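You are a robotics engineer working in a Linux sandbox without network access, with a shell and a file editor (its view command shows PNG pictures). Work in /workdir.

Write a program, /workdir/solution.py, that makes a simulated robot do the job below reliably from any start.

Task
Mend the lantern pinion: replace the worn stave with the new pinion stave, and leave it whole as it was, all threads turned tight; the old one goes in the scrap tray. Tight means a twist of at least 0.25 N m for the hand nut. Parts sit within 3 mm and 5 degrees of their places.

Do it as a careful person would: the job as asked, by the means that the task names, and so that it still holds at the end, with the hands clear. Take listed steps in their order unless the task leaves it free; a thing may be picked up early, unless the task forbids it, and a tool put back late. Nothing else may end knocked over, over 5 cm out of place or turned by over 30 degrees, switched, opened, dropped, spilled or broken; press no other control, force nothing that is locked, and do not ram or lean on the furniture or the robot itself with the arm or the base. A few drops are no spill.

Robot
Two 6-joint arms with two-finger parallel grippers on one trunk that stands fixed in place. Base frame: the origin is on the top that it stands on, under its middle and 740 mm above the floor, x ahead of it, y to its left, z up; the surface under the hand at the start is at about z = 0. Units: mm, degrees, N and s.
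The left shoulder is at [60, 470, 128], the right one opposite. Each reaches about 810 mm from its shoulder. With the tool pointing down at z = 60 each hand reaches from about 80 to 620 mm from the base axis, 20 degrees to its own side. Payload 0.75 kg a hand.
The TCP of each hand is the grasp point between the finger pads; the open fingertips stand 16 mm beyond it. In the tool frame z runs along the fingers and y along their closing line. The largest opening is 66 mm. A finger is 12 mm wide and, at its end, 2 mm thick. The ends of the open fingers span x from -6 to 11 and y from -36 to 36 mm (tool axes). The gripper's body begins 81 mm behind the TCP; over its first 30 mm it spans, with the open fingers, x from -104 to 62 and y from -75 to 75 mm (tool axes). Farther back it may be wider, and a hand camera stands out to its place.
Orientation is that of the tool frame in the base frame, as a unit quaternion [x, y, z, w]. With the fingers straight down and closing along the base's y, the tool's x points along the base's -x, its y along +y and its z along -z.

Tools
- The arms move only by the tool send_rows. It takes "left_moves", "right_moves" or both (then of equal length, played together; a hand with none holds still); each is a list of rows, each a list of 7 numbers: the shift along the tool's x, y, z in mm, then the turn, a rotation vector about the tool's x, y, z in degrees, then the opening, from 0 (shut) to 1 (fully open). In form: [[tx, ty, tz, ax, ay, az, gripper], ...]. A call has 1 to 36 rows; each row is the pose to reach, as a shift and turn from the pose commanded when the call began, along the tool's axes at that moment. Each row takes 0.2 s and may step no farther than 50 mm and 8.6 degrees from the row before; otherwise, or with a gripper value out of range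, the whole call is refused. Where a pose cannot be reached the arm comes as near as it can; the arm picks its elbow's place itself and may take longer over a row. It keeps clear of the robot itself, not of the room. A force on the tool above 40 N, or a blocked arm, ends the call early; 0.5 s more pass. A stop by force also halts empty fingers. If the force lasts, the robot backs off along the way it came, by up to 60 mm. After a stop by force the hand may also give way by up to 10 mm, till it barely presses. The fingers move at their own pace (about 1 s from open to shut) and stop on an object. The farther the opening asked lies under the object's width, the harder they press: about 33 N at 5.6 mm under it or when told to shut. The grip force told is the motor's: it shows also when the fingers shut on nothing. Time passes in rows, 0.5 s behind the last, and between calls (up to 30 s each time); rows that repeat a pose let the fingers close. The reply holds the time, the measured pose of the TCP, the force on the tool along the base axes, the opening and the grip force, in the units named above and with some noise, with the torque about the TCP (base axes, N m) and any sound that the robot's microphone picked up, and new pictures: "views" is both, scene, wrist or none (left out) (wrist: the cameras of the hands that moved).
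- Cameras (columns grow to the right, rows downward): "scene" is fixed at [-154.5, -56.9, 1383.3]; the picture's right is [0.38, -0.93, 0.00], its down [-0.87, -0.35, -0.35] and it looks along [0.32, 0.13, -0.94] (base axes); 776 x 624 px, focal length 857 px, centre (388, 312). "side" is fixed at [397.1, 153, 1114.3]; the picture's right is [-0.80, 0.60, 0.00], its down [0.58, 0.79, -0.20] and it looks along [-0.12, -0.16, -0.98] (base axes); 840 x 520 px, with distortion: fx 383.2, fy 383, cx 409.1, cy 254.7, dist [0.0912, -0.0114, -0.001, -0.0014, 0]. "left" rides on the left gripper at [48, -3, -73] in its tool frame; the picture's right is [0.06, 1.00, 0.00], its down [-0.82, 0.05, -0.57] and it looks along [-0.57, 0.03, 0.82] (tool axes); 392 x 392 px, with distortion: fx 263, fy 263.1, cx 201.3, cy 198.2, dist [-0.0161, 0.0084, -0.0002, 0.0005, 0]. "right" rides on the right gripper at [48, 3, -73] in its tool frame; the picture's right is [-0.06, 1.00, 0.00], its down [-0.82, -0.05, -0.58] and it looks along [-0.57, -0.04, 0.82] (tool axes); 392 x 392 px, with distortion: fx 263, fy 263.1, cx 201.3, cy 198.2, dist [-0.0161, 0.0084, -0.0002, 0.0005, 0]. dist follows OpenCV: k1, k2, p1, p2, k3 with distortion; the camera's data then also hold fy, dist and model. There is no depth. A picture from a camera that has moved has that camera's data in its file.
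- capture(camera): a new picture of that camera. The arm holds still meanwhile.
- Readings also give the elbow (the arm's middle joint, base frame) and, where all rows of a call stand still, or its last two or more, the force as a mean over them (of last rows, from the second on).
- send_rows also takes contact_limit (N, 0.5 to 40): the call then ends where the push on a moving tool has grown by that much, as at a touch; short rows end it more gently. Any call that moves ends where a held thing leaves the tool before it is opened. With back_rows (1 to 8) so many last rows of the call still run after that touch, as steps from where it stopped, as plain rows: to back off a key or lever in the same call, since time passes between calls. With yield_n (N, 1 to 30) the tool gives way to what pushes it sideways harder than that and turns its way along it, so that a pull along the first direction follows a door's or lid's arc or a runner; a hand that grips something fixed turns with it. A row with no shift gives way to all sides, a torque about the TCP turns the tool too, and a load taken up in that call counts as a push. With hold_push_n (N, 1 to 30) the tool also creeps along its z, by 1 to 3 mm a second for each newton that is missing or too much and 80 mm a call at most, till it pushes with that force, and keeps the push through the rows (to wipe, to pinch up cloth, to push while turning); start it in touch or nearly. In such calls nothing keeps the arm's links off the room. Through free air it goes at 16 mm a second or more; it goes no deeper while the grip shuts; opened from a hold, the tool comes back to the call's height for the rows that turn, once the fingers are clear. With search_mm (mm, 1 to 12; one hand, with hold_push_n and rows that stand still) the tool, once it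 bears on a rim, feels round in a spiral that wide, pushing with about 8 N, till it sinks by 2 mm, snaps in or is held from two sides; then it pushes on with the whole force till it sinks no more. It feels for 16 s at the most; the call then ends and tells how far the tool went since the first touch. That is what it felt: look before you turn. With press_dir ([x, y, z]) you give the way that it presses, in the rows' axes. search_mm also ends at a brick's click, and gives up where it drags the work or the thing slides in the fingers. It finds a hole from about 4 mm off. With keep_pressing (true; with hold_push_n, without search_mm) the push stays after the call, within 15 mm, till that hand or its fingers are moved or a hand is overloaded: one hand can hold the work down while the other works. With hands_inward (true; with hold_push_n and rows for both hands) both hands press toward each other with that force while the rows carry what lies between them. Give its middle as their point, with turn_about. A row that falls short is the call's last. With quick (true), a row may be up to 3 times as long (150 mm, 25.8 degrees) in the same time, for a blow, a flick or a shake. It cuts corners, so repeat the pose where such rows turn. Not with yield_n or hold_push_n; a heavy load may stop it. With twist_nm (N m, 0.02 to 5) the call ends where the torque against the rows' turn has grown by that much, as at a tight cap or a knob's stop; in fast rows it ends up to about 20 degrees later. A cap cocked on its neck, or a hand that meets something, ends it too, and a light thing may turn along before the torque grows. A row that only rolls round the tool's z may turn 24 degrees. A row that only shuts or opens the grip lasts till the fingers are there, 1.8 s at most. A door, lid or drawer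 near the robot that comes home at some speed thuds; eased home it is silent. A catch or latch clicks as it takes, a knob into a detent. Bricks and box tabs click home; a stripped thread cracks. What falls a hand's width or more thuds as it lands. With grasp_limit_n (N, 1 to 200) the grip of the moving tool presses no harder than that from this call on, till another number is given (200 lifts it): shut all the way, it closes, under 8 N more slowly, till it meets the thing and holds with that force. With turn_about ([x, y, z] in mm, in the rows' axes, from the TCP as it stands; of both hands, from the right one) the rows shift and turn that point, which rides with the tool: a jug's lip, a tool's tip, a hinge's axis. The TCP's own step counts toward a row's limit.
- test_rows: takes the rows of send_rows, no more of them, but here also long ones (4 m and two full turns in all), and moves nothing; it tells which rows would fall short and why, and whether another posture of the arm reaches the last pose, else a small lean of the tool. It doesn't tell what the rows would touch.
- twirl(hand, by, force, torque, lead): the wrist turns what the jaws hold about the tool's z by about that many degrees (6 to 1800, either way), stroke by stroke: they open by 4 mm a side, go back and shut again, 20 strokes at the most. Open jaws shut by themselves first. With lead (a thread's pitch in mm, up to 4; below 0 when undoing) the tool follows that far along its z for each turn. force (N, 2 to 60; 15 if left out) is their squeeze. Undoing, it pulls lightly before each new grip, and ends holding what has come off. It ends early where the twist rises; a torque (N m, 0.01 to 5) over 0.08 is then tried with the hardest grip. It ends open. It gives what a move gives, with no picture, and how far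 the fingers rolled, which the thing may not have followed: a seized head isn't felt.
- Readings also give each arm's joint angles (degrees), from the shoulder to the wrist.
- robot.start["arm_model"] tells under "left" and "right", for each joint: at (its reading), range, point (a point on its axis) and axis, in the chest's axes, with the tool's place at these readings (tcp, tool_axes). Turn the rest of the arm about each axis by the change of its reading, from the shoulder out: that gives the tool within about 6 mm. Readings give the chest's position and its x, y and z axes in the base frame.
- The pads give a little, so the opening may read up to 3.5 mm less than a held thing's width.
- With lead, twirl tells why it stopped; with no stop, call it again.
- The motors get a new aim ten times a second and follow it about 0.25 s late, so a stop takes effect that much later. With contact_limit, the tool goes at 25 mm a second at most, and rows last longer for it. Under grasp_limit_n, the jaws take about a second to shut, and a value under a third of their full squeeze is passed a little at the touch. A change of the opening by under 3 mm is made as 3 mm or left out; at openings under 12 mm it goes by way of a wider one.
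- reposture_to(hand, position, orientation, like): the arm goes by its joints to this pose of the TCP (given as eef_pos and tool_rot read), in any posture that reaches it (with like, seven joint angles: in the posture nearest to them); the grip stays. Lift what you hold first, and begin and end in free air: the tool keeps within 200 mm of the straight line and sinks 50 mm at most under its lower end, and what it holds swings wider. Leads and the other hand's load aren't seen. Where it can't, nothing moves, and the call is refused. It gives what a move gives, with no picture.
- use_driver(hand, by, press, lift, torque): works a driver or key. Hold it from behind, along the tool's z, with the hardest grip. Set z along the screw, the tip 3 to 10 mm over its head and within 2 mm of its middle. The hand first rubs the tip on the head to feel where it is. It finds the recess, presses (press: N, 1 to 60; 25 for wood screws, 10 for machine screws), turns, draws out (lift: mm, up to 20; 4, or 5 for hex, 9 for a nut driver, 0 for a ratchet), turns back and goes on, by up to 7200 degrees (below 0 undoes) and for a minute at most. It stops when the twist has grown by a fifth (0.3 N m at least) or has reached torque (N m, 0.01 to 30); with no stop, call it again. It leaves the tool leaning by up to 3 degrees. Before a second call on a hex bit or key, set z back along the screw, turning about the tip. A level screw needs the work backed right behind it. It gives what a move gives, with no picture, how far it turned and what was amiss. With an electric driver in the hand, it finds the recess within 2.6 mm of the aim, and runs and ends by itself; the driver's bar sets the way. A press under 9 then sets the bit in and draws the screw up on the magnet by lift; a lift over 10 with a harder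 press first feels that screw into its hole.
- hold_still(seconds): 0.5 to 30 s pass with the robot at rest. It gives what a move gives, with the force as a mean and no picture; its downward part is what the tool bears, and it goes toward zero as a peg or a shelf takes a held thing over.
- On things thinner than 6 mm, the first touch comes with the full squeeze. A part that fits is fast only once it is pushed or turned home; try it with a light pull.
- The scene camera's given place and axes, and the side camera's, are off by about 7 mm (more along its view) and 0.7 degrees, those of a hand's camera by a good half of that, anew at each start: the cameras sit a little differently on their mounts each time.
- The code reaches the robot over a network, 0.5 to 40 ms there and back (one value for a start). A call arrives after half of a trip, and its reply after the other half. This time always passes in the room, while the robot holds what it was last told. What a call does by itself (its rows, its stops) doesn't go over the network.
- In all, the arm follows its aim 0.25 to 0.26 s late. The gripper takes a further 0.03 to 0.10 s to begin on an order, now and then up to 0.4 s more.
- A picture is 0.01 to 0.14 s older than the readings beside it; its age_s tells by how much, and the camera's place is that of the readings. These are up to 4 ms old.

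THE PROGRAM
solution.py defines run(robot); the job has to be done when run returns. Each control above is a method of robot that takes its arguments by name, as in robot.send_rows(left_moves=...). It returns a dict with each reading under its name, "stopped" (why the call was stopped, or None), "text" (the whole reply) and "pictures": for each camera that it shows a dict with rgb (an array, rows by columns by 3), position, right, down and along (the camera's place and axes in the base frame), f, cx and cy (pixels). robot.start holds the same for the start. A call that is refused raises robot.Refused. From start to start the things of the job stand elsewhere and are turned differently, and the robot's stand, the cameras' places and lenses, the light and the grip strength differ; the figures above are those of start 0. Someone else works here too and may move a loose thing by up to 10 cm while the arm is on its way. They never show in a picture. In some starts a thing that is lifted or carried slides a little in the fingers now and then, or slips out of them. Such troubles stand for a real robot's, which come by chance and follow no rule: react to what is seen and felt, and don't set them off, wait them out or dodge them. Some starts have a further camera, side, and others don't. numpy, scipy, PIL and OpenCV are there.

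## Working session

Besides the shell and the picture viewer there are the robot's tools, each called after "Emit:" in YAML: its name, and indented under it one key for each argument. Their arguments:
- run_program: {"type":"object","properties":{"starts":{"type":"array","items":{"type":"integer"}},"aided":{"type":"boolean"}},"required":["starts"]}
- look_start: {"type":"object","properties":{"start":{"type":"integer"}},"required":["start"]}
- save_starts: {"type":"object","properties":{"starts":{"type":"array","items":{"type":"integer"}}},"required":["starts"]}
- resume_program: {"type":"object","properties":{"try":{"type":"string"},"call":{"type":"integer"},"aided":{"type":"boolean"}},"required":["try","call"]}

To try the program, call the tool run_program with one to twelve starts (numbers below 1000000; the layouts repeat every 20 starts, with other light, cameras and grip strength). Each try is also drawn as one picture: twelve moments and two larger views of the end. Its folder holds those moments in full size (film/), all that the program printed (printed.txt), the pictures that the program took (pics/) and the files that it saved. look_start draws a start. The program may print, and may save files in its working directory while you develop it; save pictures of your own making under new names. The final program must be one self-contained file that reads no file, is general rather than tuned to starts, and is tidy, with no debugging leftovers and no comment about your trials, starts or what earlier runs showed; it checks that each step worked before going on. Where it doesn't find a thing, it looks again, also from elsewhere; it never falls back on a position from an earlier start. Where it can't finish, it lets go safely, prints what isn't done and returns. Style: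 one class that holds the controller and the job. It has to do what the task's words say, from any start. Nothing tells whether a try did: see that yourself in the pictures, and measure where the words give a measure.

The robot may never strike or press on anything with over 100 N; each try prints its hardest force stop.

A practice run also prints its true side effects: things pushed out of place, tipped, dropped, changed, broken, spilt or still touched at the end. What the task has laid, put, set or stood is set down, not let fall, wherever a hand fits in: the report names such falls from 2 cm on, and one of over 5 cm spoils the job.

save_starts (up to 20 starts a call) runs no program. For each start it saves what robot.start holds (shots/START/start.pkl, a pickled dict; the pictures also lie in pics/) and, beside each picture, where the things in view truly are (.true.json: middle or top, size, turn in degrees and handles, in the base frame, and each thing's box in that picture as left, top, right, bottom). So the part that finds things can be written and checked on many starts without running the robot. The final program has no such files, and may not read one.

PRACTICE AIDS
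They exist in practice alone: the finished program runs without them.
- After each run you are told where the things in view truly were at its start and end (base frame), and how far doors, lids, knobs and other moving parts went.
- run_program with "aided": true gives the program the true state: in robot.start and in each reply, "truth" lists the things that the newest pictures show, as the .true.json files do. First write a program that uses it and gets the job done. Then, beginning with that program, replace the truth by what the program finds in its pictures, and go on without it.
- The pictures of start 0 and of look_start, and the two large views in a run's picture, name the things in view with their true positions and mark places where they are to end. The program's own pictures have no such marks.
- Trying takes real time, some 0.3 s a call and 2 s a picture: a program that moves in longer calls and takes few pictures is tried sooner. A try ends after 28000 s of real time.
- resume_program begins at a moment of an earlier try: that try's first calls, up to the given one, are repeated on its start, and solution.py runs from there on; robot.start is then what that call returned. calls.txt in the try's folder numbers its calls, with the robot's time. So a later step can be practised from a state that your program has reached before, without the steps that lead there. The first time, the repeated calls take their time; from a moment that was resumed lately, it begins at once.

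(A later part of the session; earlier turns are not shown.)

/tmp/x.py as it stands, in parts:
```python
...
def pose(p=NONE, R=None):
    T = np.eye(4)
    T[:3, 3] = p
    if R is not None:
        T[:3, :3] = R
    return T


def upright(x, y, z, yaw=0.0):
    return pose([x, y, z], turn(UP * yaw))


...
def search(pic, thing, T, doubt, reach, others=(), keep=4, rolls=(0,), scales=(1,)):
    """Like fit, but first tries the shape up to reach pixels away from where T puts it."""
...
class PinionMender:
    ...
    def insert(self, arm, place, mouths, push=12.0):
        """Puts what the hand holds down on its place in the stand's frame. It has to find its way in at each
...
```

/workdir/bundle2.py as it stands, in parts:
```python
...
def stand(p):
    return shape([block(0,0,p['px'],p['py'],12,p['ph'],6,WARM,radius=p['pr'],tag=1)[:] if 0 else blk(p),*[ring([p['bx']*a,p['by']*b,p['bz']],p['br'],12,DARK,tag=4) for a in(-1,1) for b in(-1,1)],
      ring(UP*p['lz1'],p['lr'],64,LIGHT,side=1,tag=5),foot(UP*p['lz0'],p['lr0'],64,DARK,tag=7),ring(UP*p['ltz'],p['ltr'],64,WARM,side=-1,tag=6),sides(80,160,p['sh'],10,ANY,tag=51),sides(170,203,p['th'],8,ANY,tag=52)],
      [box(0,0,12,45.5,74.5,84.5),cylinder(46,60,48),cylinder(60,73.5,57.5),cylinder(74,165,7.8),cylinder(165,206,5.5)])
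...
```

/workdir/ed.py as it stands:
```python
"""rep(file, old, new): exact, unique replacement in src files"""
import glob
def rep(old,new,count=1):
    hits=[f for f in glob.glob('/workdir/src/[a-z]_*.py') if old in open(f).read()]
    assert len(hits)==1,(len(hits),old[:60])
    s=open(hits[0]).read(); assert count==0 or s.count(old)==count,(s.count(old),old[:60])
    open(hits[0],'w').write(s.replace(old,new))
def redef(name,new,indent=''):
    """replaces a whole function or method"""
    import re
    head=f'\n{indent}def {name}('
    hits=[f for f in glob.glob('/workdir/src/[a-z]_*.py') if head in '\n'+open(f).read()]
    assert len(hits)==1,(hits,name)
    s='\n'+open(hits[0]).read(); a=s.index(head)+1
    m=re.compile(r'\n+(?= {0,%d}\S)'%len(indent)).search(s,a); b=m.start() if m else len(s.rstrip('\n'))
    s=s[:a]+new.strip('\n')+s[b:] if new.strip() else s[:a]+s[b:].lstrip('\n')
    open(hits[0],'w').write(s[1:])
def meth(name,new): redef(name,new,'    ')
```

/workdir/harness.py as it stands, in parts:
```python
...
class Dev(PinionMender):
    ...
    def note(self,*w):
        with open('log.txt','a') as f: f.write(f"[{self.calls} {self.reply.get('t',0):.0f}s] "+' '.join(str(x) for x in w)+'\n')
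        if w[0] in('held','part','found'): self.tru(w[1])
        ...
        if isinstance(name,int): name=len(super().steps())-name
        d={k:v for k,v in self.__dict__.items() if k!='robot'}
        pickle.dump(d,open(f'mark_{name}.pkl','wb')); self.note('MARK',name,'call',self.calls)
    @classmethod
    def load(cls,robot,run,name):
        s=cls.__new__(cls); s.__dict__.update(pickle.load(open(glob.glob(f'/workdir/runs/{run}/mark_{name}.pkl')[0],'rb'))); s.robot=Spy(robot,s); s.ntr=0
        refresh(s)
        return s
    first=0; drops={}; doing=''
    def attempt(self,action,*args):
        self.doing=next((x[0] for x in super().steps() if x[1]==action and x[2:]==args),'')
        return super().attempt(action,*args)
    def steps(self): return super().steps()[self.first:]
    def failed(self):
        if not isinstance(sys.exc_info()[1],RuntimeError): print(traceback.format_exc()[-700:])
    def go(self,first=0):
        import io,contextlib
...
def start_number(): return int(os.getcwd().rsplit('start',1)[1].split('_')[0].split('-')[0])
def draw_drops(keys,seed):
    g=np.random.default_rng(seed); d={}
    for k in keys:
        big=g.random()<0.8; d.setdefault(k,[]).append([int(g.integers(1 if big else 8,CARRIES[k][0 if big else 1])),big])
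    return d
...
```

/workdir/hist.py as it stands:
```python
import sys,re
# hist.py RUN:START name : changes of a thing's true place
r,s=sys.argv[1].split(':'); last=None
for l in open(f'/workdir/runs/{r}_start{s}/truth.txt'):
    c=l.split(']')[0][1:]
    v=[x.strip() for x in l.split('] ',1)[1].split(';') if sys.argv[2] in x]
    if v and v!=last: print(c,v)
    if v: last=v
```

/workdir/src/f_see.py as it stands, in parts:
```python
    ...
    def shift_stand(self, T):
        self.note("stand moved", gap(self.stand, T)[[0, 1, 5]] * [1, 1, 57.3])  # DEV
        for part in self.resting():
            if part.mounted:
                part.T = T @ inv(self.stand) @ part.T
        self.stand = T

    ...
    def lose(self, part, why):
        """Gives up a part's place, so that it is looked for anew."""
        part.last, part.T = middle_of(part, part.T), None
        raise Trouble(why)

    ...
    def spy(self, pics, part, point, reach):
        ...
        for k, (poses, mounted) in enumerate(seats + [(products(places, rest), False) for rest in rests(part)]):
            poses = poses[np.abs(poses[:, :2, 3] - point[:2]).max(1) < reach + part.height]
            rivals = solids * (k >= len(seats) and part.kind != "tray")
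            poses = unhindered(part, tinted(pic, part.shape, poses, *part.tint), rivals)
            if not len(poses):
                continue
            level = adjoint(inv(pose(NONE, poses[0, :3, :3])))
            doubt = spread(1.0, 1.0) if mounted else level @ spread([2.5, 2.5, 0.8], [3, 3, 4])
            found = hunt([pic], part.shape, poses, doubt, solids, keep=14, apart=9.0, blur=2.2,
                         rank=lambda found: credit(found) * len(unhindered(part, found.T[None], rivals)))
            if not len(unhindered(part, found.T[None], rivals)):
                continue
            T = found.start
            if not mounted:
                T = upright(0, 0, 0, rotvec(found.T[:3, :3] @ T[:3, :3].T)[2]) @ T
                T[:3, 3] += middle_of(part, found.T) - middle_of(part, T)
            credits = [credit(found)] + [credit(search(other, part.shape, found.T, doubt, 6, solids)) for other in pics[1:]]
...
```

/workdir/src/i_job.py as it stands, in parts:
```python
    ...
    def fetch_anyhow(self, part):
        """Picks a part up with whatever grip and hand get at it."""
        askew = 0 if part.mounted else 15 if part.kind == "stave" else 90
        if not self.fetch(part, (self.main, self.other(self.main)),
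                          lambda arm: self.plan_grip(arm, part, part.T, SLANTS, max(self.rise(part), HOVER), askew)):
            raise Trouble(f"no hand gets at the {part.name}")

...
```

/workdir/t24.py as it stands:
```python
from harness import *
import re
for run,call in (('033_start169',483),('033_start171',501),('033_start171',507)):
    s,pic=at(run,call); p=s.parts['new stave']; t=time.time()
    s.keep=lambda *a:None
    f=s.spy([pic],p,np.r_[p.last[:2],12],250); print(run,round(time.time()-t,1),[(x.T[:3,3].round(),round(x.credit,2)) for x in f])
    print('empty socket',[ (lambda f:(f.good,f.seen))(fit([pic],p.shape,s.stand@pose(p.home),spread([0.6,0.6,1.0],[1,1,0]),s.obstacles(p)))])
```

View /workdir/view/m.png

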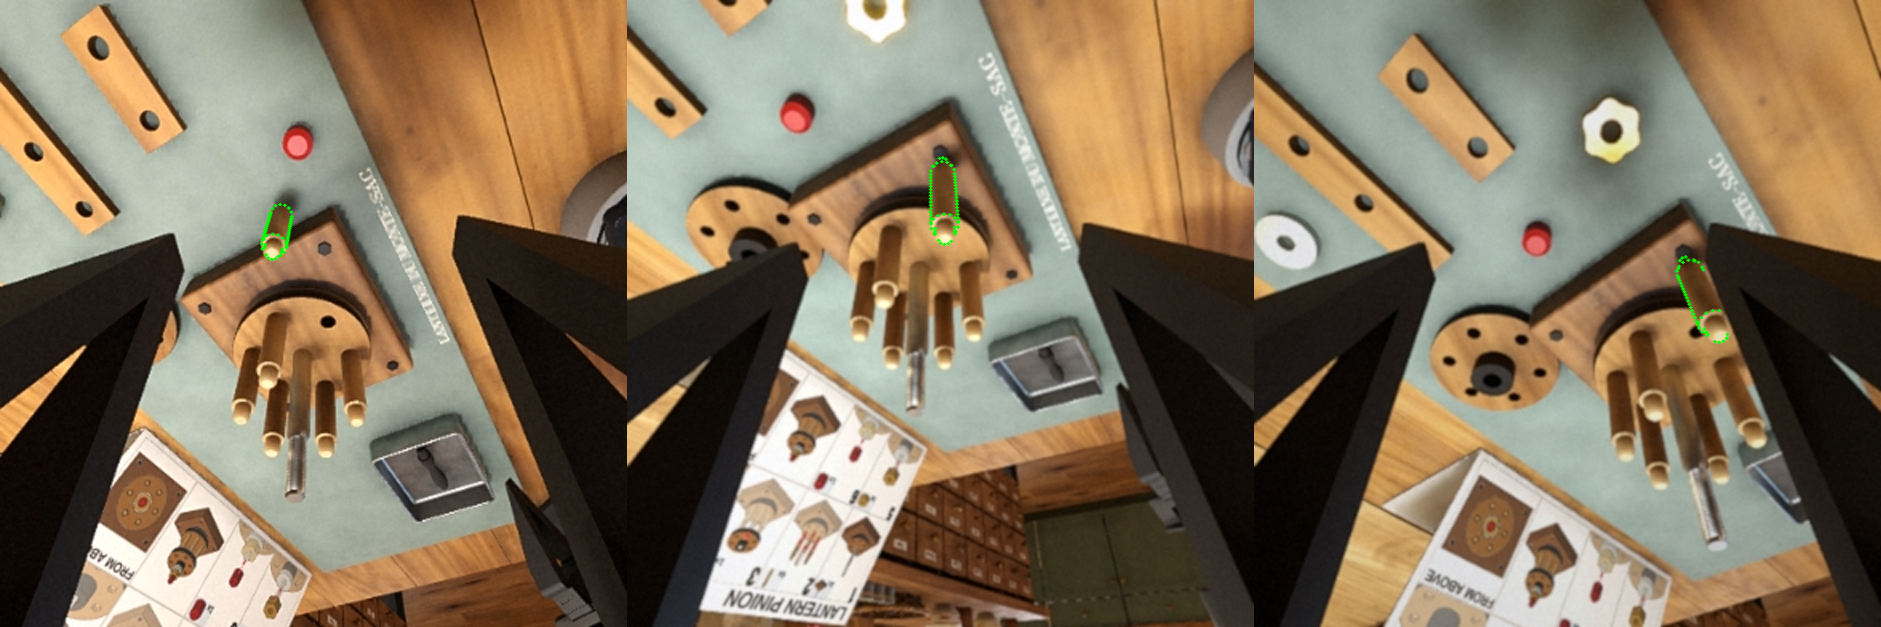

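```bash
cd /workdir && python3 - <<'E'
from ed import *
rep('keep=14, apart=9.0','keep=45, apart=7.0')
E
python3 t24.py; sed -n 1,40p bench.py
```

```text
spy new stave True 21 61 credit [0.28] [  0.    0.    1.  249.8 -65.1  61.7]
spy new stave False 9 61 credit [0.09] [  -0.    -0.     1.   295.5 -252.6   12. ]
spy new stave False 56 61 credit [0.8] [   0.    -0.     1.   249.2 -145.5   10. ]
spy new stave False 35 49 credit [0.64] [   0.     1.    -0.   160.6 -131.8    8.1]
033_start169 8.2 [(array([ 249., -146.,   10.]), np.float64(0.8)), (array([ 161., -132.,    8.]), np.float64(0.64))]
empty socket [(20, 61)]
spy new stave True 21 61 credit [0.25] [ -0.    0.    1.  251.7 -55.9  61. ]
spy new stave False 0 0 credit [0.] [   0.     0.     1.   387.4 -267.2   12. ]
spy new stave False 35 55 credit [0.59] [ -0.   -0.    1.  316.5 -27.9  71.9]
spy new stave False 28 47 credit [0.6] [ -0.    1.    0.  222.3 -97.6  55. ]
033_start171 6.4 [(array([222., -98.,  56.]), np.float64(0.6)), (array([315., -28.,  72.]), np.float64(0.59))]
empty socket [(20, 61)]
spy new stave True 10 59 credit [0.09] [  0.   -0.    1.  252.5 -55.7  61.3]
spy new stave False 9 60 credit [0.1] [   0.     0.     1.   297.7 -293.    12. ]
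spy new stave False 34 43 credit [0.76] [ -0.    0.    1.  233.  -93.8  45.1]
spy new stave False 30 44 credit [0.62] [   0.5    0.9    0.   270.3 -113.4  153.2]
033_start171 7.1 [(array([233., -93.,  45.]), np.float64(0.76)), (array([ 270., -113.,  155.]), np.float64(0.62))]
empty socket [(6, 59)]
"""cases for spy: recorded search pictures with the truth"""
from harness import *
import re
def cases(pattern='02[89]'):
    out=[]
    for d in sorted(glob.glob(f'/workdir/runs/{pattern}_start*')):
        if not os.path.exists(d+'/log.txt'): continue
        run=os.path.basename(d); T={int(l[1:l.index(']')]):l[l.index(']')+1:] for l in open(d+'/truth.txt')}
        seen=set()
        for l in open(d+'/log.txt'):
            m=re.match(r'\[(\d+) \d+s\] spy (.*?) (True|False)',l)
            if not m or (m[1],m[2]) in seen: continue
            seen.add((m[1],m[2])); c,name=int(m[1]),m[2]
            if name=='scrap tray': continue
            tn={'washer':'thick washer','new stave':'pinion stave'}.get(name,name)
            tr=[re.match(r'.*?(\[.*\]) (\S+) (\S+)',x.strip()).groups() for x in T.get(c,'').split(';') if x.strip().startswith(tn) and (name!='new stave' or '104.0]' not in x)]
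            out.append((run,c,name,(np.array(eval(tr[0][0])),tr[0][2]) if tr else None))
    return out
if __name__=='__main__':
    C=cases(); print(len(C))
    import collections
    print(collections.Counter((r,n,None if t is None else (tuple(t[0]),t[1])) for r,c,n,t in C))
```

```bash
cd /workdir && cat > t26.py <<'E'
import re,glob,numpy as np,collections
R=collections.defaultdict(list)
for f in sorted(glob.glob('runs/03[0-3]_*/log.txt')):
    L=open(f).read().split('\n')
    for k,l in enumerate(L):
        m=re.match(r'\[(\d+) \d+s\] found (.*?) (True|False) \[(.*)\]',l)
        if not m or not L[k+1].strip().startswith('true'): continue
        v=np.array(m[4].split(),float); tr=np.array(eval(re.search(r'\[.*?\]',L[k+1])[0]))
        h={'thread cap':20,'hand nut':18,'washer':8,'top disc':34,'scrap tray':32}.get(m[2],86)
        err=np.linalg.norm(v[3:]+v[:3]*h/2-tr)
        cs=[np.array(x[1].split(),float) for x in (re.search(r'credit \[(.*?)\]',y) for y in L[max(0,k-6):k] if y.startswith(f'[{m[1]} ') and ' spy ' in y) if x]
        c=max((c.mean()+c.min())/2 for c in cs if len(c)==2)
        R[m[2],err<16].append(round(c,2))
for k in sorted(R): print(k,len(R[k]),np.sort(R[k])[:14], 'median',np.median(R[k]))
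E
python3 t26.py
```

```text
('hand nut', np.False_) 4 [0.68 0.74 0.77 0.83] median 0.755
('hand nut', np.True_) 84 [0.59 0.59 0.6  0.63 0.66 0.68 0.68 0.7  0.7  0.71 0.73 0.74 0.74 0.74] median 0.79
('new stave', np.False_) 1 [0.67] median 0.67
('new stave', np.True_) 42 [0.51 0.59 0.59 0.6  0.61 0.62 0.63 0.64 0.65 0.65 0.68 0.68 0.68 0.69] median 0.72
('scrap tray', np.False_) 3 [0.67 0.68 0.78] median 0.68
('scrap tray', np.True_) 45 [0.61 0.62 0.67 0.78 0.79 0.81 0.81 0.86 0.86 0.89 0.91 0.91 0.92 0.93] median 0.94
('thread cap', np.True_) 86 [0.59 0.59 0.6  0.6  0.6  0.61 0.62 0.63 0.63 0.64 0.64 0.65 0.65 0.65] median 0.7
('top disc', np.True_) 4 [0.78 0.82 0.88 0.93] median 0.85
('washer', np.False_) 4 [0.58 0.59 0.6  0.73] median 0.595
('washer', np.True_) 11 [0.58 0.79 0.82 0.86 0.88 0.88 0.89 0.9  0.92 0.92 0.92] median 0.88
('worn stave', np.True_) 39 [0.62 0.62 0.64 0.64 0.64 0.64 0.64 0.64 0.64 0.64 0.64 0.65 0.65 0.66] median 0.7
```

```bash
cd /workdir && python3 - <<'E'
from ed import *
rep('''            raise Trouble(f"no hand gets at the {part.name}")''','''            self.lose(part, f"no hand gets at the {part.name}")''')
E
grep -H "TROUBLE" runs/02[0-8]*/log.txt runs/032*/log.txt | grep -v "left the fingers" | sed 's/runs.//; s/.log.txt//' | cut -c1-110 | awk '{k=$1; sub(/:.*/,"",k); if (n[k]++<2) print}'; python3 hist.py 028:68 "thread cap" | head; cat runs/027_start48/printed.txt | head
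```

```text
020_start10:[388 485s] TROUBLE the left hand finds no free way
020_start10:[421 536s] TROUBLE the worn stave isn't in the tray
020_start13:[522 642s] TROUBLE the left hand finds no room
020_start13:[522 642s] TROUBLE the left hand finds no room
020_start19:[497 652s] TROUBLE the left hand finds no room
020_start19:[497 652s] TROUBLE the left hand finds no room
021_start28:[49 85s] TROUBLE the thread cap doesn't come up
021_start28:[87 117s] TROUBLE the thread cap doesn't come up
021_start29:[52 86s] TROUBLE the thread cap doesn't come up
021_start29:[79 108s] TROUBLE the thread cap doesn't come up
021_start30:[52 90s] TROUBLE the thread cap doesn't come up
026_start28:[362 476s] TROUBLE something is in the way of the top disc
026_start28:[427 684s] TROUBLE the washer is nowhere to be seen
026_start29:[368 483s] TROUBLE the worn stave isn't where it was
028_start59:[415 554s] TROUBLE the scrap tray isn't where it was
028_start59:[914 1068s] TROUBLE the hand nut isn't where it was
028_start68:[762 836s] TROUBLE the hand nut isn't where it was
032_start160:[917 1160s] TROUBLE the thread cap isn't where it was
2 ['thread cap [290.0, -40.0, 206.0] -90.0 0']
46 ['thread cap [291.0, -39.0, 232.0] -89.0 2']
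48 ['thread cap [224.0, -180.0, 54.0] -95.0 1']
72 ['thread cap [226.0, -180.0, 22.0] -95.0 0']
1070 ['thread cap [225.0, -179.0, 47.0] -95.0 0']
1072 ['thread cap [225.0, -178.0, 48.0] -95.0 0']
1074 ['thread cap [291.0, -41.0, 236.0] -98.0 0']
1082 ['thread cap [290.0, -41.0, 221.0] -98.0 1']
1117 ['thread cap [290.0, -40.0, 206.0] -98.0 0']
Trouble: the top disc isn't where it was.
The pinion is mended.
```

```bash
cd /workdir && python3 - <<'E'
s=open('harness.py').read()
s=s.replace("""        return super().attempt(action,*args)
""","""        for name,d in self.shifts.get(self.doing,()):
            self.note('SHIFTED',name,d)
            if name=='stand': self.shift_stand(self.stand@upright(d[0],d[1],0,np.radians(d[2])))
            else: self.parts[name].T=pose([d[0],d[1],0])@self.parts[name].T@upright(0,0,0,np.radians(d[2]))
        return super().attempt(action,*args)
""").replace("first=0; drops={}; doing=''","first=0; drops={}; shifts={}; doing=''")
open('harness.py','w').write(s)
E
cat > solution.py <<'E'
import sys; sys.path.insert(0,'/workdir')
from harness import *
W,N=('worn stave','off'),('new stave','on')
SH={180:{'taking off the thread cap':[('stand',(40,-60,8))],'scrapping the worn stave':[('scrap tray',(50,70,15))]},
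    181:{'taking off the washer':[('stand',(-30,70,-10))],'putting in the new stave':[('new stave',(-40,60,0))]},
    182:{'putting on the washer':[('stand',(50,40,5))]},
    183:{'tightening the hand nut':[('stand',(20,-25,0))],'scrapping the worn stave':[('scrap tray',(-10,25,0))]}}
def run(robot):
    j=Dev(robot); j.most=10; n=start_number()
    if n in SH: j.shifts=SH[n]
    else: j.drops=draw_drops((W,N),n)
    j.go()
E
```

```text
(no output)
```

Emit:
run_program:
  starts: [180,181,182,183,184,185,186,187,188,189,190,193]
  aided: true

```text
start 180: the program ran to its end; ended at 1497 s after 1103 calls; force stops 1, the hardest at 40 N; side effects: none; picture: runs/034_start180/film.png
truly, at the start (base frame, mm): pinion stave middle [300.0, -245.0, 55.0], turned -90.0 degrees; pinion stave middle [290.0, -81.0, 104.0], turned -90.0 degrees; pinion stave middle [326.0, -61.0, 104.0], turned -90.0 degrees; pinion stave middle [326.0, -20.0, 104.0], turned -90.0 degrees; pinion stave middle [290.0, 1.0, 104.0], turned -90.0 degrees; pinion stave middle [254.0, -20.0, 104.0], turned -90.0 degrees; top disc middle [290.0, -40.0, 151.0], turned -90.0 degrees; thick washer middle [290.0, -40.0, 172.0], turned -90.0 degrees; hand nut middle [290.0, -40.0, 185.0], turned -90.0 degrees; thread cap middle [290.0, -40.0, 206.0], turned -90.0 degrees; worn stave middle [254.0, -61.0, 104.0], turned -90.0 degrees; scrap tray top [260.0, 230.0, 16.0], turned -90.0 degrees; pinion stand middle [290.0, -40.0, 109.0], turned -90.0 degrees; pinion repair board middle [345.0, -40.0, 12.0], turned -90.0 degrees; scrap tray middle [260.0, 230.0, 28.0], turned -90.0 degrees
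truly, at the end (base frame, mm): pinion stave middle [255.0, -60.0, 104.0], turned -103.0 degrees; pinion stave middle [290.0, -80.0, 104.0], turned -90.0 degrees; pinion stave middle [326.0, -59.0, 104.0], turned -90.0 degrees; pinion stave middle [326.0, -19.0, 104.0], turned -90.0 degrees; pinion stave middle [290.0, 2.0, 104.0], turned -90.0 degrees; pinion stave middle [255.0, -19.0, 104.0], turned -90.0 degrees; top disc middle [290.0, -39.0, 151.0], turned -150.0 degrees; thick washer middle [289.0, -40.0, 172.0], turned -99.0 degrees; hand nut middle [290.0, -39.0, 185.0], turned 143.0 degrees; thread cap middle [290.0, -39.0, 206.0], turned -99.0 degrees; worn stave middle [261.0, 234.0, 25.0], turned 180.0 degrees; scrap tray top [260.0, 230.0, 16.0], turned -90.0 degrees; scrap tray middle [260.0, 230.0, 28.0], turned -90.0 degrees
the thread cap isn't where it was. | the scrap tray isn't where it was. | the thread cap isn't where it was. | The pinion is mended.

start 181: the program ran to its end; ended at 1080 s after 864 calls; force stops 0; side effects: none; picture: runs/034_start181/film.png
truly, at the start (base frame, mm): pinion stave middle [300.0, -245.0, 55.0], turned -90.0 degrees; pinion stave middle [290.0, -81.0, 104.0], turned -90.0 degrees; pinion stave middle [326.0, -60.0, 104.0], turned -90.0 degrees; pinion stave middle [326.0, -19.0, 104.0], turned -90.0 degrees; pinion stave middle [290.0, 1.0, 104.0], turned -90.0 degrees; pinion stave middle [255.0, -19.0, 104.0], turned -90.0 degrees; top disc middle [290.0, -40.0, 151.0], turned -90.0 degrees; thick washer middle [290.0, -40.0, 172.0], turned -90.0 degrees; hand nut middle [290.0, -40.0, 185.0], turned -90.0 degrees; thread cap middle [290.0, -40.0, 206.0], turned -90.0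 degrees; worn stave middle [255.0, -60.0, 104.0], turned -90.0 degrees; scrap tray top [260.0, 230.0, 16.0], turned -90.0 degrees; pinion stand middle [290.0, -40.0, 109.0], turned -90.0 degrees; scrap tray middle [260.0, 230.0, 28.0], turned -90.0 degrees; pinion repair board middle [345.0, -40.0, 12.0], turned -90.0 degrees
truly, at the end (base frame, mm): pinion stave middle [256.0, -18.0, 104.0], turned -74.0 degrees; pinion stave middle [292.0, -38.0, 104.0], turned -89.0 degrees; pinion stave middle [327.0, -17.0, 104.0], turned -89.0 degrees; pinion stave middle [326.0, 24.0, 104.0], turned -100.0 degrees; pinion stave middle [290.0, 44.0, 104.0], turned -84.0 degrees; pinion stave middle [255.0, 23.0, 104.0], turned -95.0 degrees; top disc middle [291.0, 3.0, 151.0], turned -149.0 degrees; thick washer middle [291.0, 4.0, 172.0], turned -90.0 degrees; hand nut middle [290.0, 3.0, 195.0], turned -179.0 degrees; thread cap middle [224.0, -179.0, 22.0], turned -96.0 degrees; worn stave middle [259.0, 229.0, 25.0], turned -16.0 degrees; scrap tray top [260.0, 230.0, 16.0], turned -90.0 degrees; scrap tray middle [260.0, 230.0, 28.0], turned -90.0 degrees
the stand has been moved. | the new stave isn't where it was. | the right hand can't reach [290.  -1. 234.]. | Stopped, as the right hand can't reach [290.  -1. 234.]. Not done: tightening the hand nut; putting on the thr

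start 182: the program ran to its end; ended at 1300 s after 1050 calls; force stops 0; side effects: none; picture: runs/034_start182/film.png
truly, at the start (base frame, mm): pinion stave middle [300.0, -245.0, 55.0], turned -90.0 degrees; pinion stave middle [290.0, -81.0, 104.0], turned -90.0 degrees; pinion stave middle [326.0, -60.0, 104.0], turned -90.0 degrees; pinion stave middle [326.0, -19.0, 104.0], turned -90.0 degrees; pinion stave middle [290.0, 1.0, 104.0], turned -90.0 degrees; pinion stave middle [255.0, -19.0, 104.0], turned -90.0 degrees; top disc middle [290.0, -40.0, 151.0], turned -90.0 degrees; thick washer middle [290.0, -40.0, 172.0], turned -90.0 degrees; hand nut middle [290.0, -40.0, 185.0], turned -90.0 degrees; thread cap middle [290.0, -40.0, 206.0], turned -90.0 degrees; worn stave middle [255.0, -60.0, 104.0], turned -90.0 degrees; scrap tray top [260.0, 230.0, 16.0], turned -90.0 degrees; pinion stand middle [290.0, -40.0, 109.0], turned -90.0 degrees; scrap tray middle [260.0, 230.0, 28.0], turned -90.0 degrees; pinion repair board middle [345.0, -40.0, 12.0], turned -90.0 degrees
truly, at the end (base frame, mm): pinion stave middle [253.0, -62.0, 104.0], turned -74.0 degrees; pinion stave middle [289.0, -82.0, 104.0], turned -90.0 degrees; pinion stave middle [325.0, -62.0, 104.0], turned -90.0 degrees; pinion stave middle [325.0, -21.0, 104.0], turned -90.0 degrees; pinion stave middle [289.0, 0.0, 104.0], turned -90.0 degrees; pinion stave middle [254.0, -21.0, 104.0], turned -90.0 degrees; top disc middle [289.0, -41.0, 151.0], turned -30.0 degrees; thick washer middle [289.0, -42.0, 172.0], turned -100.0 degrees; hand nut middle [289.0, -41.0, 185.0], turned 145.0 degrees; thread cap middle [289.0, -41.0, 206.0], turned -99.0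 degrees; worn stave middle [257.0, 233.0, 25.0], turned -15.0 degrees; scrap tray top [260.0, 230.0, 16.0], turned -90.0 degrees; scrap tray middle [260.0, 230.0, 28.0], turned -90.0 degrees
the stand has been moved. | The pinion is mended.

start 183: the program ran to its end; ended at 1267 s after 1016 calls; force stops 1, the hardest at 40 N; side effects: none; picture: runs/034_start183/film.png
truly, at the start (base frame, mm): pinion stave middle [300.0, -245.0, 55.0], turned -90.0 degrees; pinion stave middle [290.0, -81.0, 104.0], turned -90.0 degrees; pinion stave middle [326.0, -61.0, 104.0], turned -90.0 degrees; pinion stave middle [326.0, -20.0, 104.0], turned -90.0 degrees; pinion stave middle [290.0, 1.0, 104.0], turned -90.0 degrees; pinion stave middle [254.0, -20.0, 104.0], turned -90.0 degrees; top disc middle [290.0, -40.0, 151.0], turned -90.0 degrees; thick washer middle [290.0, -40.0, 172.0], turned -90.0 degrees; hand nut middle [290.0, -40.0, 185.0], turned -90.0 degrees; thread cap middle [290.0, -40.0, 206.0], turned -90.0 degrees; worn stave middle [254.0, -61.0, 104.0], turned -90.0 degrees; scrap tray top [260.0, 230.0, 16.0], turned -90.0 degrees; scrap tray middle [260.0, 230.0, 28.0], turned -90.0 degrees
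truly, at the end (base frame, mm): pinion stave middle [254.0, -61.0, 104.0], turned -74.0 degrees; pinion stave middle [290.0, -81.0, 104.0], turned -90.0 degrees; pinion stave middle [325.0, -61.0, 104.0], turned -90.0 degrees; pinion stave middle [325.0, -20.0, 104.0], turned -90.0 degrees; pinion stave middle [289.0, 1.0, 104.0], turned -90.0 degrees; pinion stave middle [254.0, -20.0, 104.0], turned -90.0 degrees; top disc middle [289.0, -40.0, 151.0], turned -30.0 degrees; thick washer middle [289.0, -41.0, 172.0], turned -101.0 degrees; hand nut middle [290.0, -40.0, 185.0], turned 143.0 degrees; thread cap middle [290.0, -40.0, 206.0], turned -97.0 degrees; worn stave middle [259.0, 246.0, 25.0], turned 179.0 degrees; scrap tray top [260.0, 230.0, 16.0], turned -90.0 degrees; scrap tray middle [260.0, 230.0, 28.0], turned -90.0 degrees
The pinion is mended.

start 184: the program ran to its end; ended at 2565 s after 997 calls; force stops 0; side effects: none; picture: runs/034_start184/film.png
truly, at the start (base frame, mm): pinion stave middle [300.0, -245.0, 55.0], turned -90.0 degrees; pinion stave middle [290.0, -81.0, 104.0], turned -90.0 degrees; pinion stave middle [326.0, -61.0, 104.0], turned -90.0 degrees; pinion stave middle [326.0, -20.0, 104.0], turned -90.0 degrees; pinion stave middle [290.0, 1.0, 104.0], turned -90.0 degrees; pinion stave middle [254.0, -20.0, 104.0], turned -90.0 degrees; top disc middle [290.0, -40.0, 151.0], turned -90.0 degrees; thick washer middle [290.0, -40.0, 172.0], turned -90.0 degrees; hand nut middle [290.0, -40.0, 185.0], turned -90.0 degrees; thread cap middle [290.0, -40.0, 206.0], turned -90.0 degrees; worn stave middle [254.0, -61.0, 104.0], turned -90.0 degrees; scrap tray top [260.0, 230.0, 16.0], turned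 -90.0 degrees; pinion stand middle [290.0, -40.0, 109.0], turned -90.0 degrees; pinion repair board middle [345.0, -40.0, 12.0], turned -90.0 degrees; scrap tray middle [260.0, 230.0, 28.0], turned -90.0 degrees
truly, at the end (base frame, mm): pinion stave middle [274.0, -31.0, 82.0], turned -7.0 degrees; pinion stave middle [295.0, -84.0, 104.0], turned -89.0 degrees; pinion stave middle [330.0, -63.0, 104.0], turned -89.0 degrees; pinion stave middle [330.0, -22.0, 104.0], turned -89.0 degrees; pinion stave middle [295.0, -2.0, 104.0], turned -90.0 degrees; pinion stave middle [259.0, -23.0, 104.0], turned -87.0 degrees; top disc middle [434.0, -101.0, 29.0], turned -114.0 degrees; thick washer middle [466.0, -330.0, 16.0], turned -138.0 degrees; hand nut middle [466.0, -248.0, 21.0], turned 149.0 degrees; thread cap middle [215.0, -180.0, 22.0], turned -95.0 degrees; worn stave middle [255.0, 231.0, 25.0], turned -13.0 degrees; scrap tray top [260.0, 230.0, 16.0], turned -90.0 degrees; scrap tray middle [260.0, 230.0, 28.0], turned -90.0 degrees; pinion leaflet middle [638.0, 218.0, 133.0], turned -91.0 degrees
the worn stave has left the fingers. | the new stave has left the fingers. | the fingers missed the new stave. | the new stave is nowhere to be seen. | the new stave isn't in its socket. | the new stave is nowhere to be seen. | the fingers don't get round the new stave. | no hand gets at the new stave. | too many troubles

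start 185: the program ran to its end; ended at 1726 s after 1105 calls; force stops 1, the hardest at 40 N; side effects: pinion worn was dropped, not set down; picture: runs/034_start185/film.png
truly, at the start (base frame, mm): pinion stave middle [300.0, -245.0, 55.0], turned -90.0 degrees; pinion stave middle [290.0, -81.0, 104.0], turned -90.0 degrees; pinion stave middle [326.0, -60.0, 104.0], turned -90.0 degrees; pinion stave middle [326.0, -19.0, 104.0], turned -90.0 degrees; pinion stave middle [290.0, 1.0, 104.0], turned -90.0 degrees; pinion stave middle [255.0, -19.0, 104.0], turned -90.0 degrees; top disc middle [290.0, -40.0, 151.0], turned -90.0 degrees; thick washer middle [290.0, -40.0, 172.0], turned -90.0 degrees; hand nut middle [290.0, -40.0, 185.0], turned -90.0 degrees; thread cap middle [290.0, -40.0, 206.0], turned -90.0 degrees; worn stave middle [255.0, -60.0, 104.0], turned -90.0 degrees; scrap tray top [260.0, 230.0, 16.0], turned -90.0 degrees; pinion stand middle [290.0, -40.0, 109.0], turned -90.0 degrees; pinion repair board middle [345.0, -40.0, 12.0], turned -90.0 degrees; scrap tray middle [260.0, 230.0, 28.0], turned -90.0 degrees
truly, at the end (base frame, mm): pinion stave middle [255.0, -60.0, 104.0], turned -103.0 degrees; pinion stave middle [290.0, -81.0, 104.0], turned -90.0 degrees; pinion stave middle [326.0, -60.0, 104.0], turned -90.0 degrees; pinion stave middle [325.0, -19.0, 104.0], turned -90.0 degrees; pinion stave middle [290.0, 1.0, 104.0], turned -90.0 degrees; pinion stave middle [254.0, -19.0, 104.0], turned -90.0 degrees; top disc middle [290.0, -40.0, 151.0], turned -30.0 degrees; thick washer middle [291.0, -40.0, 172.0], turned -100.0 degrees; hand nut middle [290.0, -40.0, 185.0], turned 161.0 degrees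; thread cap middle [290.0, -40.0, 206.0], turned -102.0 degrees; worn stave middle [291.0, 213.0, 24.0], turned 22.0 degrees; scrap tray top [260.0, 230.0, 16.0], turned -90.0 degrees; scrap tray middle [260.0, 230.0, 28.0], turned -90.0 degrees
the worn stave has left the fingers. | the new stave has left the fingers. | the thread cap isn't where it was. | The pinion is mended.

start 186: the program ran to its end; ended at 5359 s after 1041 calls; force stops 0; side effects: none; picture: runs/034_start186/film.png
truly, at the start (base frame, mm): pinion stave middle [300.0, -245.0, 55.0], turned -90.0 degrees; pinion stave middle [290.0, -81.0, 104.0], turned -90.0 degrees; pinion stave middle [326.0, -61.0, 104.0], turned -90.0 degrees; pinion stave middle [326.0, -20.0, 104.0], turned -90.0 degrees; pinion stave middle [290.0, 1.0, 104.0], turned -90.0 degrees; pinion stave middle [254.0, -20.0, 104.0], turned -90.0 degrees; top disc middle [290.0, -40.0, 151.0], turned -90.0 degrees; thick washer middle [290.0, -40.0, 172.0], turned -90.0 degrees; hand nut middle [290.0, -40.0, 185.0], turned -90.0 degrees; thread cap middle [290.0, -40.0, 206.0], turned -90.0 degrees; worn stave middle [254.0, -61.0, 104.0], turned -90.0 degrees; scrap tray top [260.0, 230.0, 16.0], turned -90.0 degrees; scrap tray middle [260.0, 230.0, 28.0], turned -90.0 degrees
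truly, at the end (base frame, mm): pinion stave middle [300.0, -245.0, 55.0], turned -90.0 degrees; pinion stave middle [290.0, -80.0, 104.0], turned -90.0 degrees; pinion stave middle [326.0, -60.0, 104.0], turned -90.0 degrees; pinion stave middle [326.0, -19.0, 104.0], turned -90.0 degrees; pinion stave middle [290.0, 1.0, 104.0], turned -90.0 degrees; pinion stave middle [255.0, -19.0, 104.0], turned -90.0 degrees; top disc middle [446.0, -128.0, 29.0], turned -116.0 degrees; thick washer middle [225.0, -250.0, 16.0], turned -105.0 degrees; hand nut middle [466.0, -289.0, 21.0], turned 143.0 degrees; thread cap middle [215.0, -179.0, 22.0], turned -95.0 degrees; worn stave middle [258.0, -71.0, 109.0], turned -100.0 degrees; scrap tray top [260.0, 230.0, 16.0], turned -90.0 degrees; scrap tray middle [260.0, 230.0, 28.0], turned -90.0 degrees
the worn stave has left the fingers. | the worn stave is nowhere to be seen. | Stopped, as the worn stave is nowhere to be seen. Not done: scrapping the worn stave; putting in the new stave

start 187: the program ran to its end; ended at 1429 s after 1110 calls; force stops 0; side effects: none; picture: runs/034_start187/film.png
truly, at the start (base frame, mm): pinion stave middle [300.0, -245.0, 55.0], turned -90.0 degrees; pinion stave middle [290.0, -81.0, 104.0], turned -90.0 degrees; pinion stave middle [326.0, -61.0, 104.0], turned -90.0 degrees; pinion stave middle [326.0, -20.0, 104.0], turned -90.0 degrees; pinion stave middle [290.0, 1.0, 104.0], turned -90.0 degrees; pinion stave middle [254.0, -20.0, 104.0], turned -90.0 degrees; top disc middle [290.0, -40.0, 151.0], turned -90.0 degrees; thick washer middle [290.0, -40.0, 172.0], turned -90.0 degrees; hand nut middle [290.0, -40.0, 185.0], turned -90.0 degrees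; thread cap middle [290.0, -40.0, 206.0], turned -90.0 degrees; worn stave middle [254.0, -61.0, 104.0], turned -90.0 degrees; scrap tray top [260.0, 230.0, 16.0], turned -90.0 degrees; pinion stand middle [290.0, -40.0, 109.0], turned -90.0 degrees; scrap tray middle [260.0, 230.0, 28.0], turned -90.0 degrees; pinion repair board middle [345.0, -40.0, 12.0], turned -90.0 degrees
truly, at the end (base frame, mm): pinion stave middle [254.0, -61.0, 104.0], turned -99.0 degrees; pinion stave middle [290.0, -81.0, 104.0], turned -90.0 degrees; pinion stave middle [325.0, -61.0, 104.0], turned -90.0 degrees; pinion stave middle [325.0, -20.0, 104.0], turned -90.0 degrees; pinion stave middle [289.0, 1.0, 104.0], turned -90.0 degrees; pinion stave middle [254.0, -20.0, 104.0], turned -90.0 degrees; top disc middle [290.0, -40.0, 151.0], turned -150.0 degrees; thick washer middle [290.0, -41.0, 172.0], turned -55.0 degrees; hand nut middle [290.0, -41.0, 185.0], turned 103.0 degrees; thread cap middle [290.0, -41.0, 206.0], turned -98.0 degrees; worn stave middle [258.0, 232.0, 25.0], turned 180.0 degrees; scrap tray top [260.0, 230.0, 16.0], turned -90.0 degrees; scrap tray middle [260.0, 230.0, 28.0], turned -90.0 degrees
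the worn stave has left the fingers. | the new stave has left the fingers. | the washer isn't where it was. | The pinion is mended.

start 188: the program ran to its end; ended at 1375 s after 1075 calls; force stops 0; side effects: pinion worn was dropped, not set down; picture: runs/034_start188/film.png
truly, at the start (base frame, mm): pinion stave middle [300.0, -245.0, 55.0], turned -90.0 degrees; pinion stave middle [290.0, -81.0, 104.0], turned -90.0 degrees; pinion stave middle [326.0, -60.0, 104.0], turned -90.0 degrees; pinion stave middle [326.0, -19.0, 104.0], turned -90.0 degrees; pinion stave middle [290.0, 1.0, 104.0], turned -90.0 degrees; pinion stave middle [255.0, -19.0, 104.0], turned -90.0 degrees; top disc middle [290.0, -40.0, 151.0], turned -90.0 degrees; thick washer middle [290.0, -40.0, 172.0], turned -90.0 degrees; hand nut middle [290.0, -40.0, 185.0], turned -90.0 degrees; thread cap middle [290.0, -40.0, 206.0], turned -90.0 degrees; worn stave middle [255.0, -60.0, 104.0], turned -90.0 degrees; scrap tray top [260.0, 230.0, 16.0], turned -90.0 degrees; pinion stand middle [290.0, -40.0, 109.0], turned -90.0 degrees; scrap tray middle [260.0, 230.0, 28.0], turned -90.0 degrees; pinion repair board middle [345.0, -40.0, 12.0], turned -90.0 degrees
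truly, at the end (base frame, mm): pinion stave middle [255.0, -60.0, 104.0], turned -89.0 degrees; pinion stave middle [290.0, -81.0, 104.0], turned -89.0 degrees; pinion stave middle [326.0, -60.0, 104.0], turned -89.0 degrees; pinion stave middle [325.0, -19.0, 104.0], turned -89.0 degrees; pinion stave middle [290.0, 1.0, 104.0], turned -90.0 degrees; pinion stave middle [254.0, -19.0, 104.0], turned -90.0 degrees; top disc middle [290.0, -39.0, 151.0], turned -149.0 degrees; thick washer middle [290.0, -39.0, 172.0], turned -91.0 degrees; hand nut middle [290.0, -40.0, 185.0], turned 146.0 degrees; thread cap middle [290.0, -40.0, 206.0], turned -99.0 degrees; worn stave middle [264.0, 233.0, 25.0], turned -176.0 degrees; scrap tray top [260.0, 230.0, 16.0], turned -90.0 degrees; scrap tray middle [260.0, 230.0, 28.0], turned -90.0 degrees; pinion leaflet middle [642.0, 242.0, 133.0], turned -88.0 degrees
the worn stave has left the fingers. | the new stave has left the fingers. | the top disc has left the fingers. | the top disc isn't where it was. | The pinion is mended.

start 189: the program ran to its end; ended at 2958 s after 974 calls; force stops 0; side effects: pinion worn was dropped, not set down; picture: runs/034_start189/film.png
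truly, at the start (base frame, mm): pinion stave middle [300.0, -245.0, 55.0], turned -90.0 degrees; pinion stave middle [290.0, -81.0, 104.0], turned -90.0 degrees; pinion stave middle [326.0, -61.0, 104.0], turned -90.0 degrees; pinion stave middle [326.0, -20.0, 104.0], turned -90.0 degrees; pinion stave middle [290.0, 1.0, 104.0], turned -90.0 degrees; pinion stave middle [254.0, -20.0, 104.0], turned -90.0 degrees; top disc middle [290.0, -40.0, 151.0], turned -90.0 degrees; thick washer middle [290.0, -40.0, 172.0], turned -90.0 degrees; hand nut middle [290.0, -40.0, 185.0], turned -90.0 degrees; thread cap middle [290.0, -40.0, 206.0], turned -90.0 degrees; worn stave middle [254.0, -61.0, 104.0], turned -90.0 degrees; scrap tray top [260.0, 230.0, 16.0], turned -90.0 degrees; pinion stand middle [290.0, -40.0, 109.0], turned -90.0 degrees; scrap tray middle [260.0, 230.0, 28.0], turned -90.0 degrees; pinion repair board middle [345.0, -40.0, 12.0], turned -90.0 degrees
truly, at the end (base frame, mm): pinion stave middle [-61.0, -219.0, 9.0], turned -2.0 degrees; pinion stave middle [297.0, -69.0, 104.0], turned -90.0 degrees; pinion stave middle [332.0, -49.0, 104.0], turned -89.0 degrees; pinion stave middle [332.0, -8.0, 104.0], turned -90.0 degrees; pinion stave middle [296.0, 13.0, 104.0], turned -90.0 degrees; pinion stave middle [261.0, -8.0, 104.0], turned -90.0 degrees; top disc middle [445.0, -128.0, 29.0], turned -116.0 degrees; thick washer middle [466.0, -279.0, 16.0], turned -132.0 degrees; hand nut middle [316.0, -179.0, 21.0], turned 169.0 degrees; thread cap middle [216.0, -178.0, 22.0], turned -94.0 degrees; worn stave middle [261.0, 239.0, 25.0], turned -164.0 degrees; scrap tray top [260.0, 230.0, 16.0], turned -90.0 degrees; pinion stand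 middle [296.0, -28.0, 109.0], turned -90.0 degrees; pinion repair board middle [345.0, -40.0, 12.0], turned -90.0 degrees; scrap tray middle [260.0, 230.0, 28.0], turned -90.0 degrees
the worn stave has left the fingers. | the new stave has left the fingers. | the fingers missed the new stave. | no hand gets at the new stave. | the new stave is nowhere to be seen. | the left hand finds no free way. | Stopped, as the left hand finds no free way. Not done: putting in the new stave; putting on the top disc; putt | The left hand isn't clear yet, as the left hand finds no free way.

start 190: the program ran to its end; ended at 1417 s after 1135 calls; force stops 1, the hardest at 40 N; side effects: none; picture: runs/034_start190/film.png
truly, at the start (base frame, mm): pinion stave middle [300.0, -295.0, 55.0], turned -90.0 degrees; pinion stave middle [290.0, -131.0, 104.0], turned -90.0 degrees; pinion stave middle [326.0, -111.0, 104.0], turned -90.0 degrees; pinion stave middle [326.0, -70.0, 104.0], turned -90.0 degrees; pinion stave middle [290.0, -49.0, 104.0], turned -90.0 degrees; pinion stave middle [254.0, -70.0, 104.0], turned -90.0 degrees; top disc middle [290.0, -90.0, 151.0], turned -90.0 degrees; thick washer middle [290.0, -90.0, 172.0], turned -90.0 degrees; hand nut middle [290.0, -90.0, 185.0], turned -90.0 degrees; thread cap middle [290.0, -90.0, 206.0], turned -90.0 degrees; worn stave middle [254.0, -111.0, 104.0], turned -90.0 degrees; scrap tray top [260.0, 180.0, 16.0], turned -90.0 degrees; pinion stand middle [290.0, -90.0, 109.0], turned -90.0 degrees; pinion repair board middle [345.0, -90.0, 12.0], turned -90.0 degrees; scrap tray middle [260.0, 180.0, 28.0], turned -90.0 degrees
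truly, at the end (base frame, mm): pinion stave middle [255.0, -109.0, 104.0], turned -76.0 degrees; pinion stave middle [291.0, -130.0, 104.0], turned -89.0 degrees; pinion stave middle [326.0, -109.0, 104.0], turned -90.0 degrees; pinion stave middle [326.0, -68.0, 104.0], turned -90.0 degrees; pinion stave middle [290.0, -48.0, 104.0], turned -90.0 degrees; pinion stave middle [255.0, -69.0, 104.0], turned -90.0 degrees; top disc middle [290.0, -89.0, 151.0], turned -30.0 degrees; thick washer middle [291.0, -89.0, 172.0], turned -100.0 degrees; hand nut middle [290.0, -89.0, 185.0], turned 162.0 degrees; thread cap middle [290.0, -89.0, 206.0], turned -99.0 degrees; worn stave middle [258.0, 180.0, 25.0], turned -16.0 degrees; scrap tray top [260.0, 180.0, 16.0], turned -90.0 degrees; scrap tray middle [260.0, 180.0, 28.0], turned -90.0 degrees
the worn stave has left the fingers. | the new stave has left the fingers. | The pinion is mended.

start 193: the program ran to its end; ended at 1498 s after 1155 calls; force stops 0; side effects: none; picture: runs/034_start193/film.png
truly, at the start (base frame, mm): pinion stave middle [300.0, -145.0, 55.0], turned -90.0 degrees; pinion stave middle [290.0, 19.0, 104.0], turned -90.0 degrees; pinion stave middle [326.0, 39.0, 104.0], turned -90.0 degrees; pinion stave middle [326.0, 80.0, 104.0], turned -90.0 degrees; pinion stave middle [290.0, 101.0, 104.0], turned -90.0 degrees; pinion stave middle [254.0, 80.0, 104.0], turned -90.0 degrees; top disc middle [290.0, 60.0, 151.0], turned -90.0 degrees; thick washer middle [290.0, 60.0, 172.0], turned -90.0 degrees; hand nut middle [290.0, 60.0, 185.0], turned -90.0 degrees; thread cap middle [290.0, 60.0, 206.0], turned -90.0 degrees; worn stave middle [254.0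, 39.0, 104.0], turned -90.0 degrees; scrap tray top [260.0, 330.0, 16.0], turned -90.0 degrees; scrap tray middle [260.0, 330.0, 28.0], turned -90.0 degrees; pinion stand middle [290.0, 60.0, 109.0], turned -90.0 degrees; pinion repair board middle [345.0, 60.0, 12.0], turned -90.0 degrees
truly, at the end (base frame, mm): pinion stave middle [255.0, 39.0, 104.0], turned -75.0 degrees; pinion stave middle [290.0, 19.0, 104.0], turned -90.0 degrees; pinion stave middle [325.0, 40.0, 104.0], turned -90.0 degrees; pinion stave middle [325.0, 80.0, 104.0], turned -90.0 degrees; pinion stave middle [290.0, 101.0, 104.0], turned -90.0 degrees; pinion stave middle [254.0, 80.0, 104.0], turned -90.0 degrees; top disc middle [290.0, 60.0, 151.0], turned -149.0 degrees; thick washer middle [289.0, 60.0, 172.0], turned -80.0 degrees; hand nut middle [290.0, 60.0, 185.0], turned 84.0 degrees; thread cap middle [290.0, 60.0, 206.0], turned -81.0 degrees; worn stave middle [260.0, 326.0, 25.0], turned 0.0 degrees; scrap tray top [260.0, 330.0, 16.0], turned -90.0 degrees; scrap tray middle [260.0, 330.0, 28.0], turned -90.0 degrees; pinion leaflet middle [635.0, 332.0, 133.0], turned -90.0 degrees
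the worn stave has left the fingers. | the new stave has left the fingers. | The pinion is mended.
```

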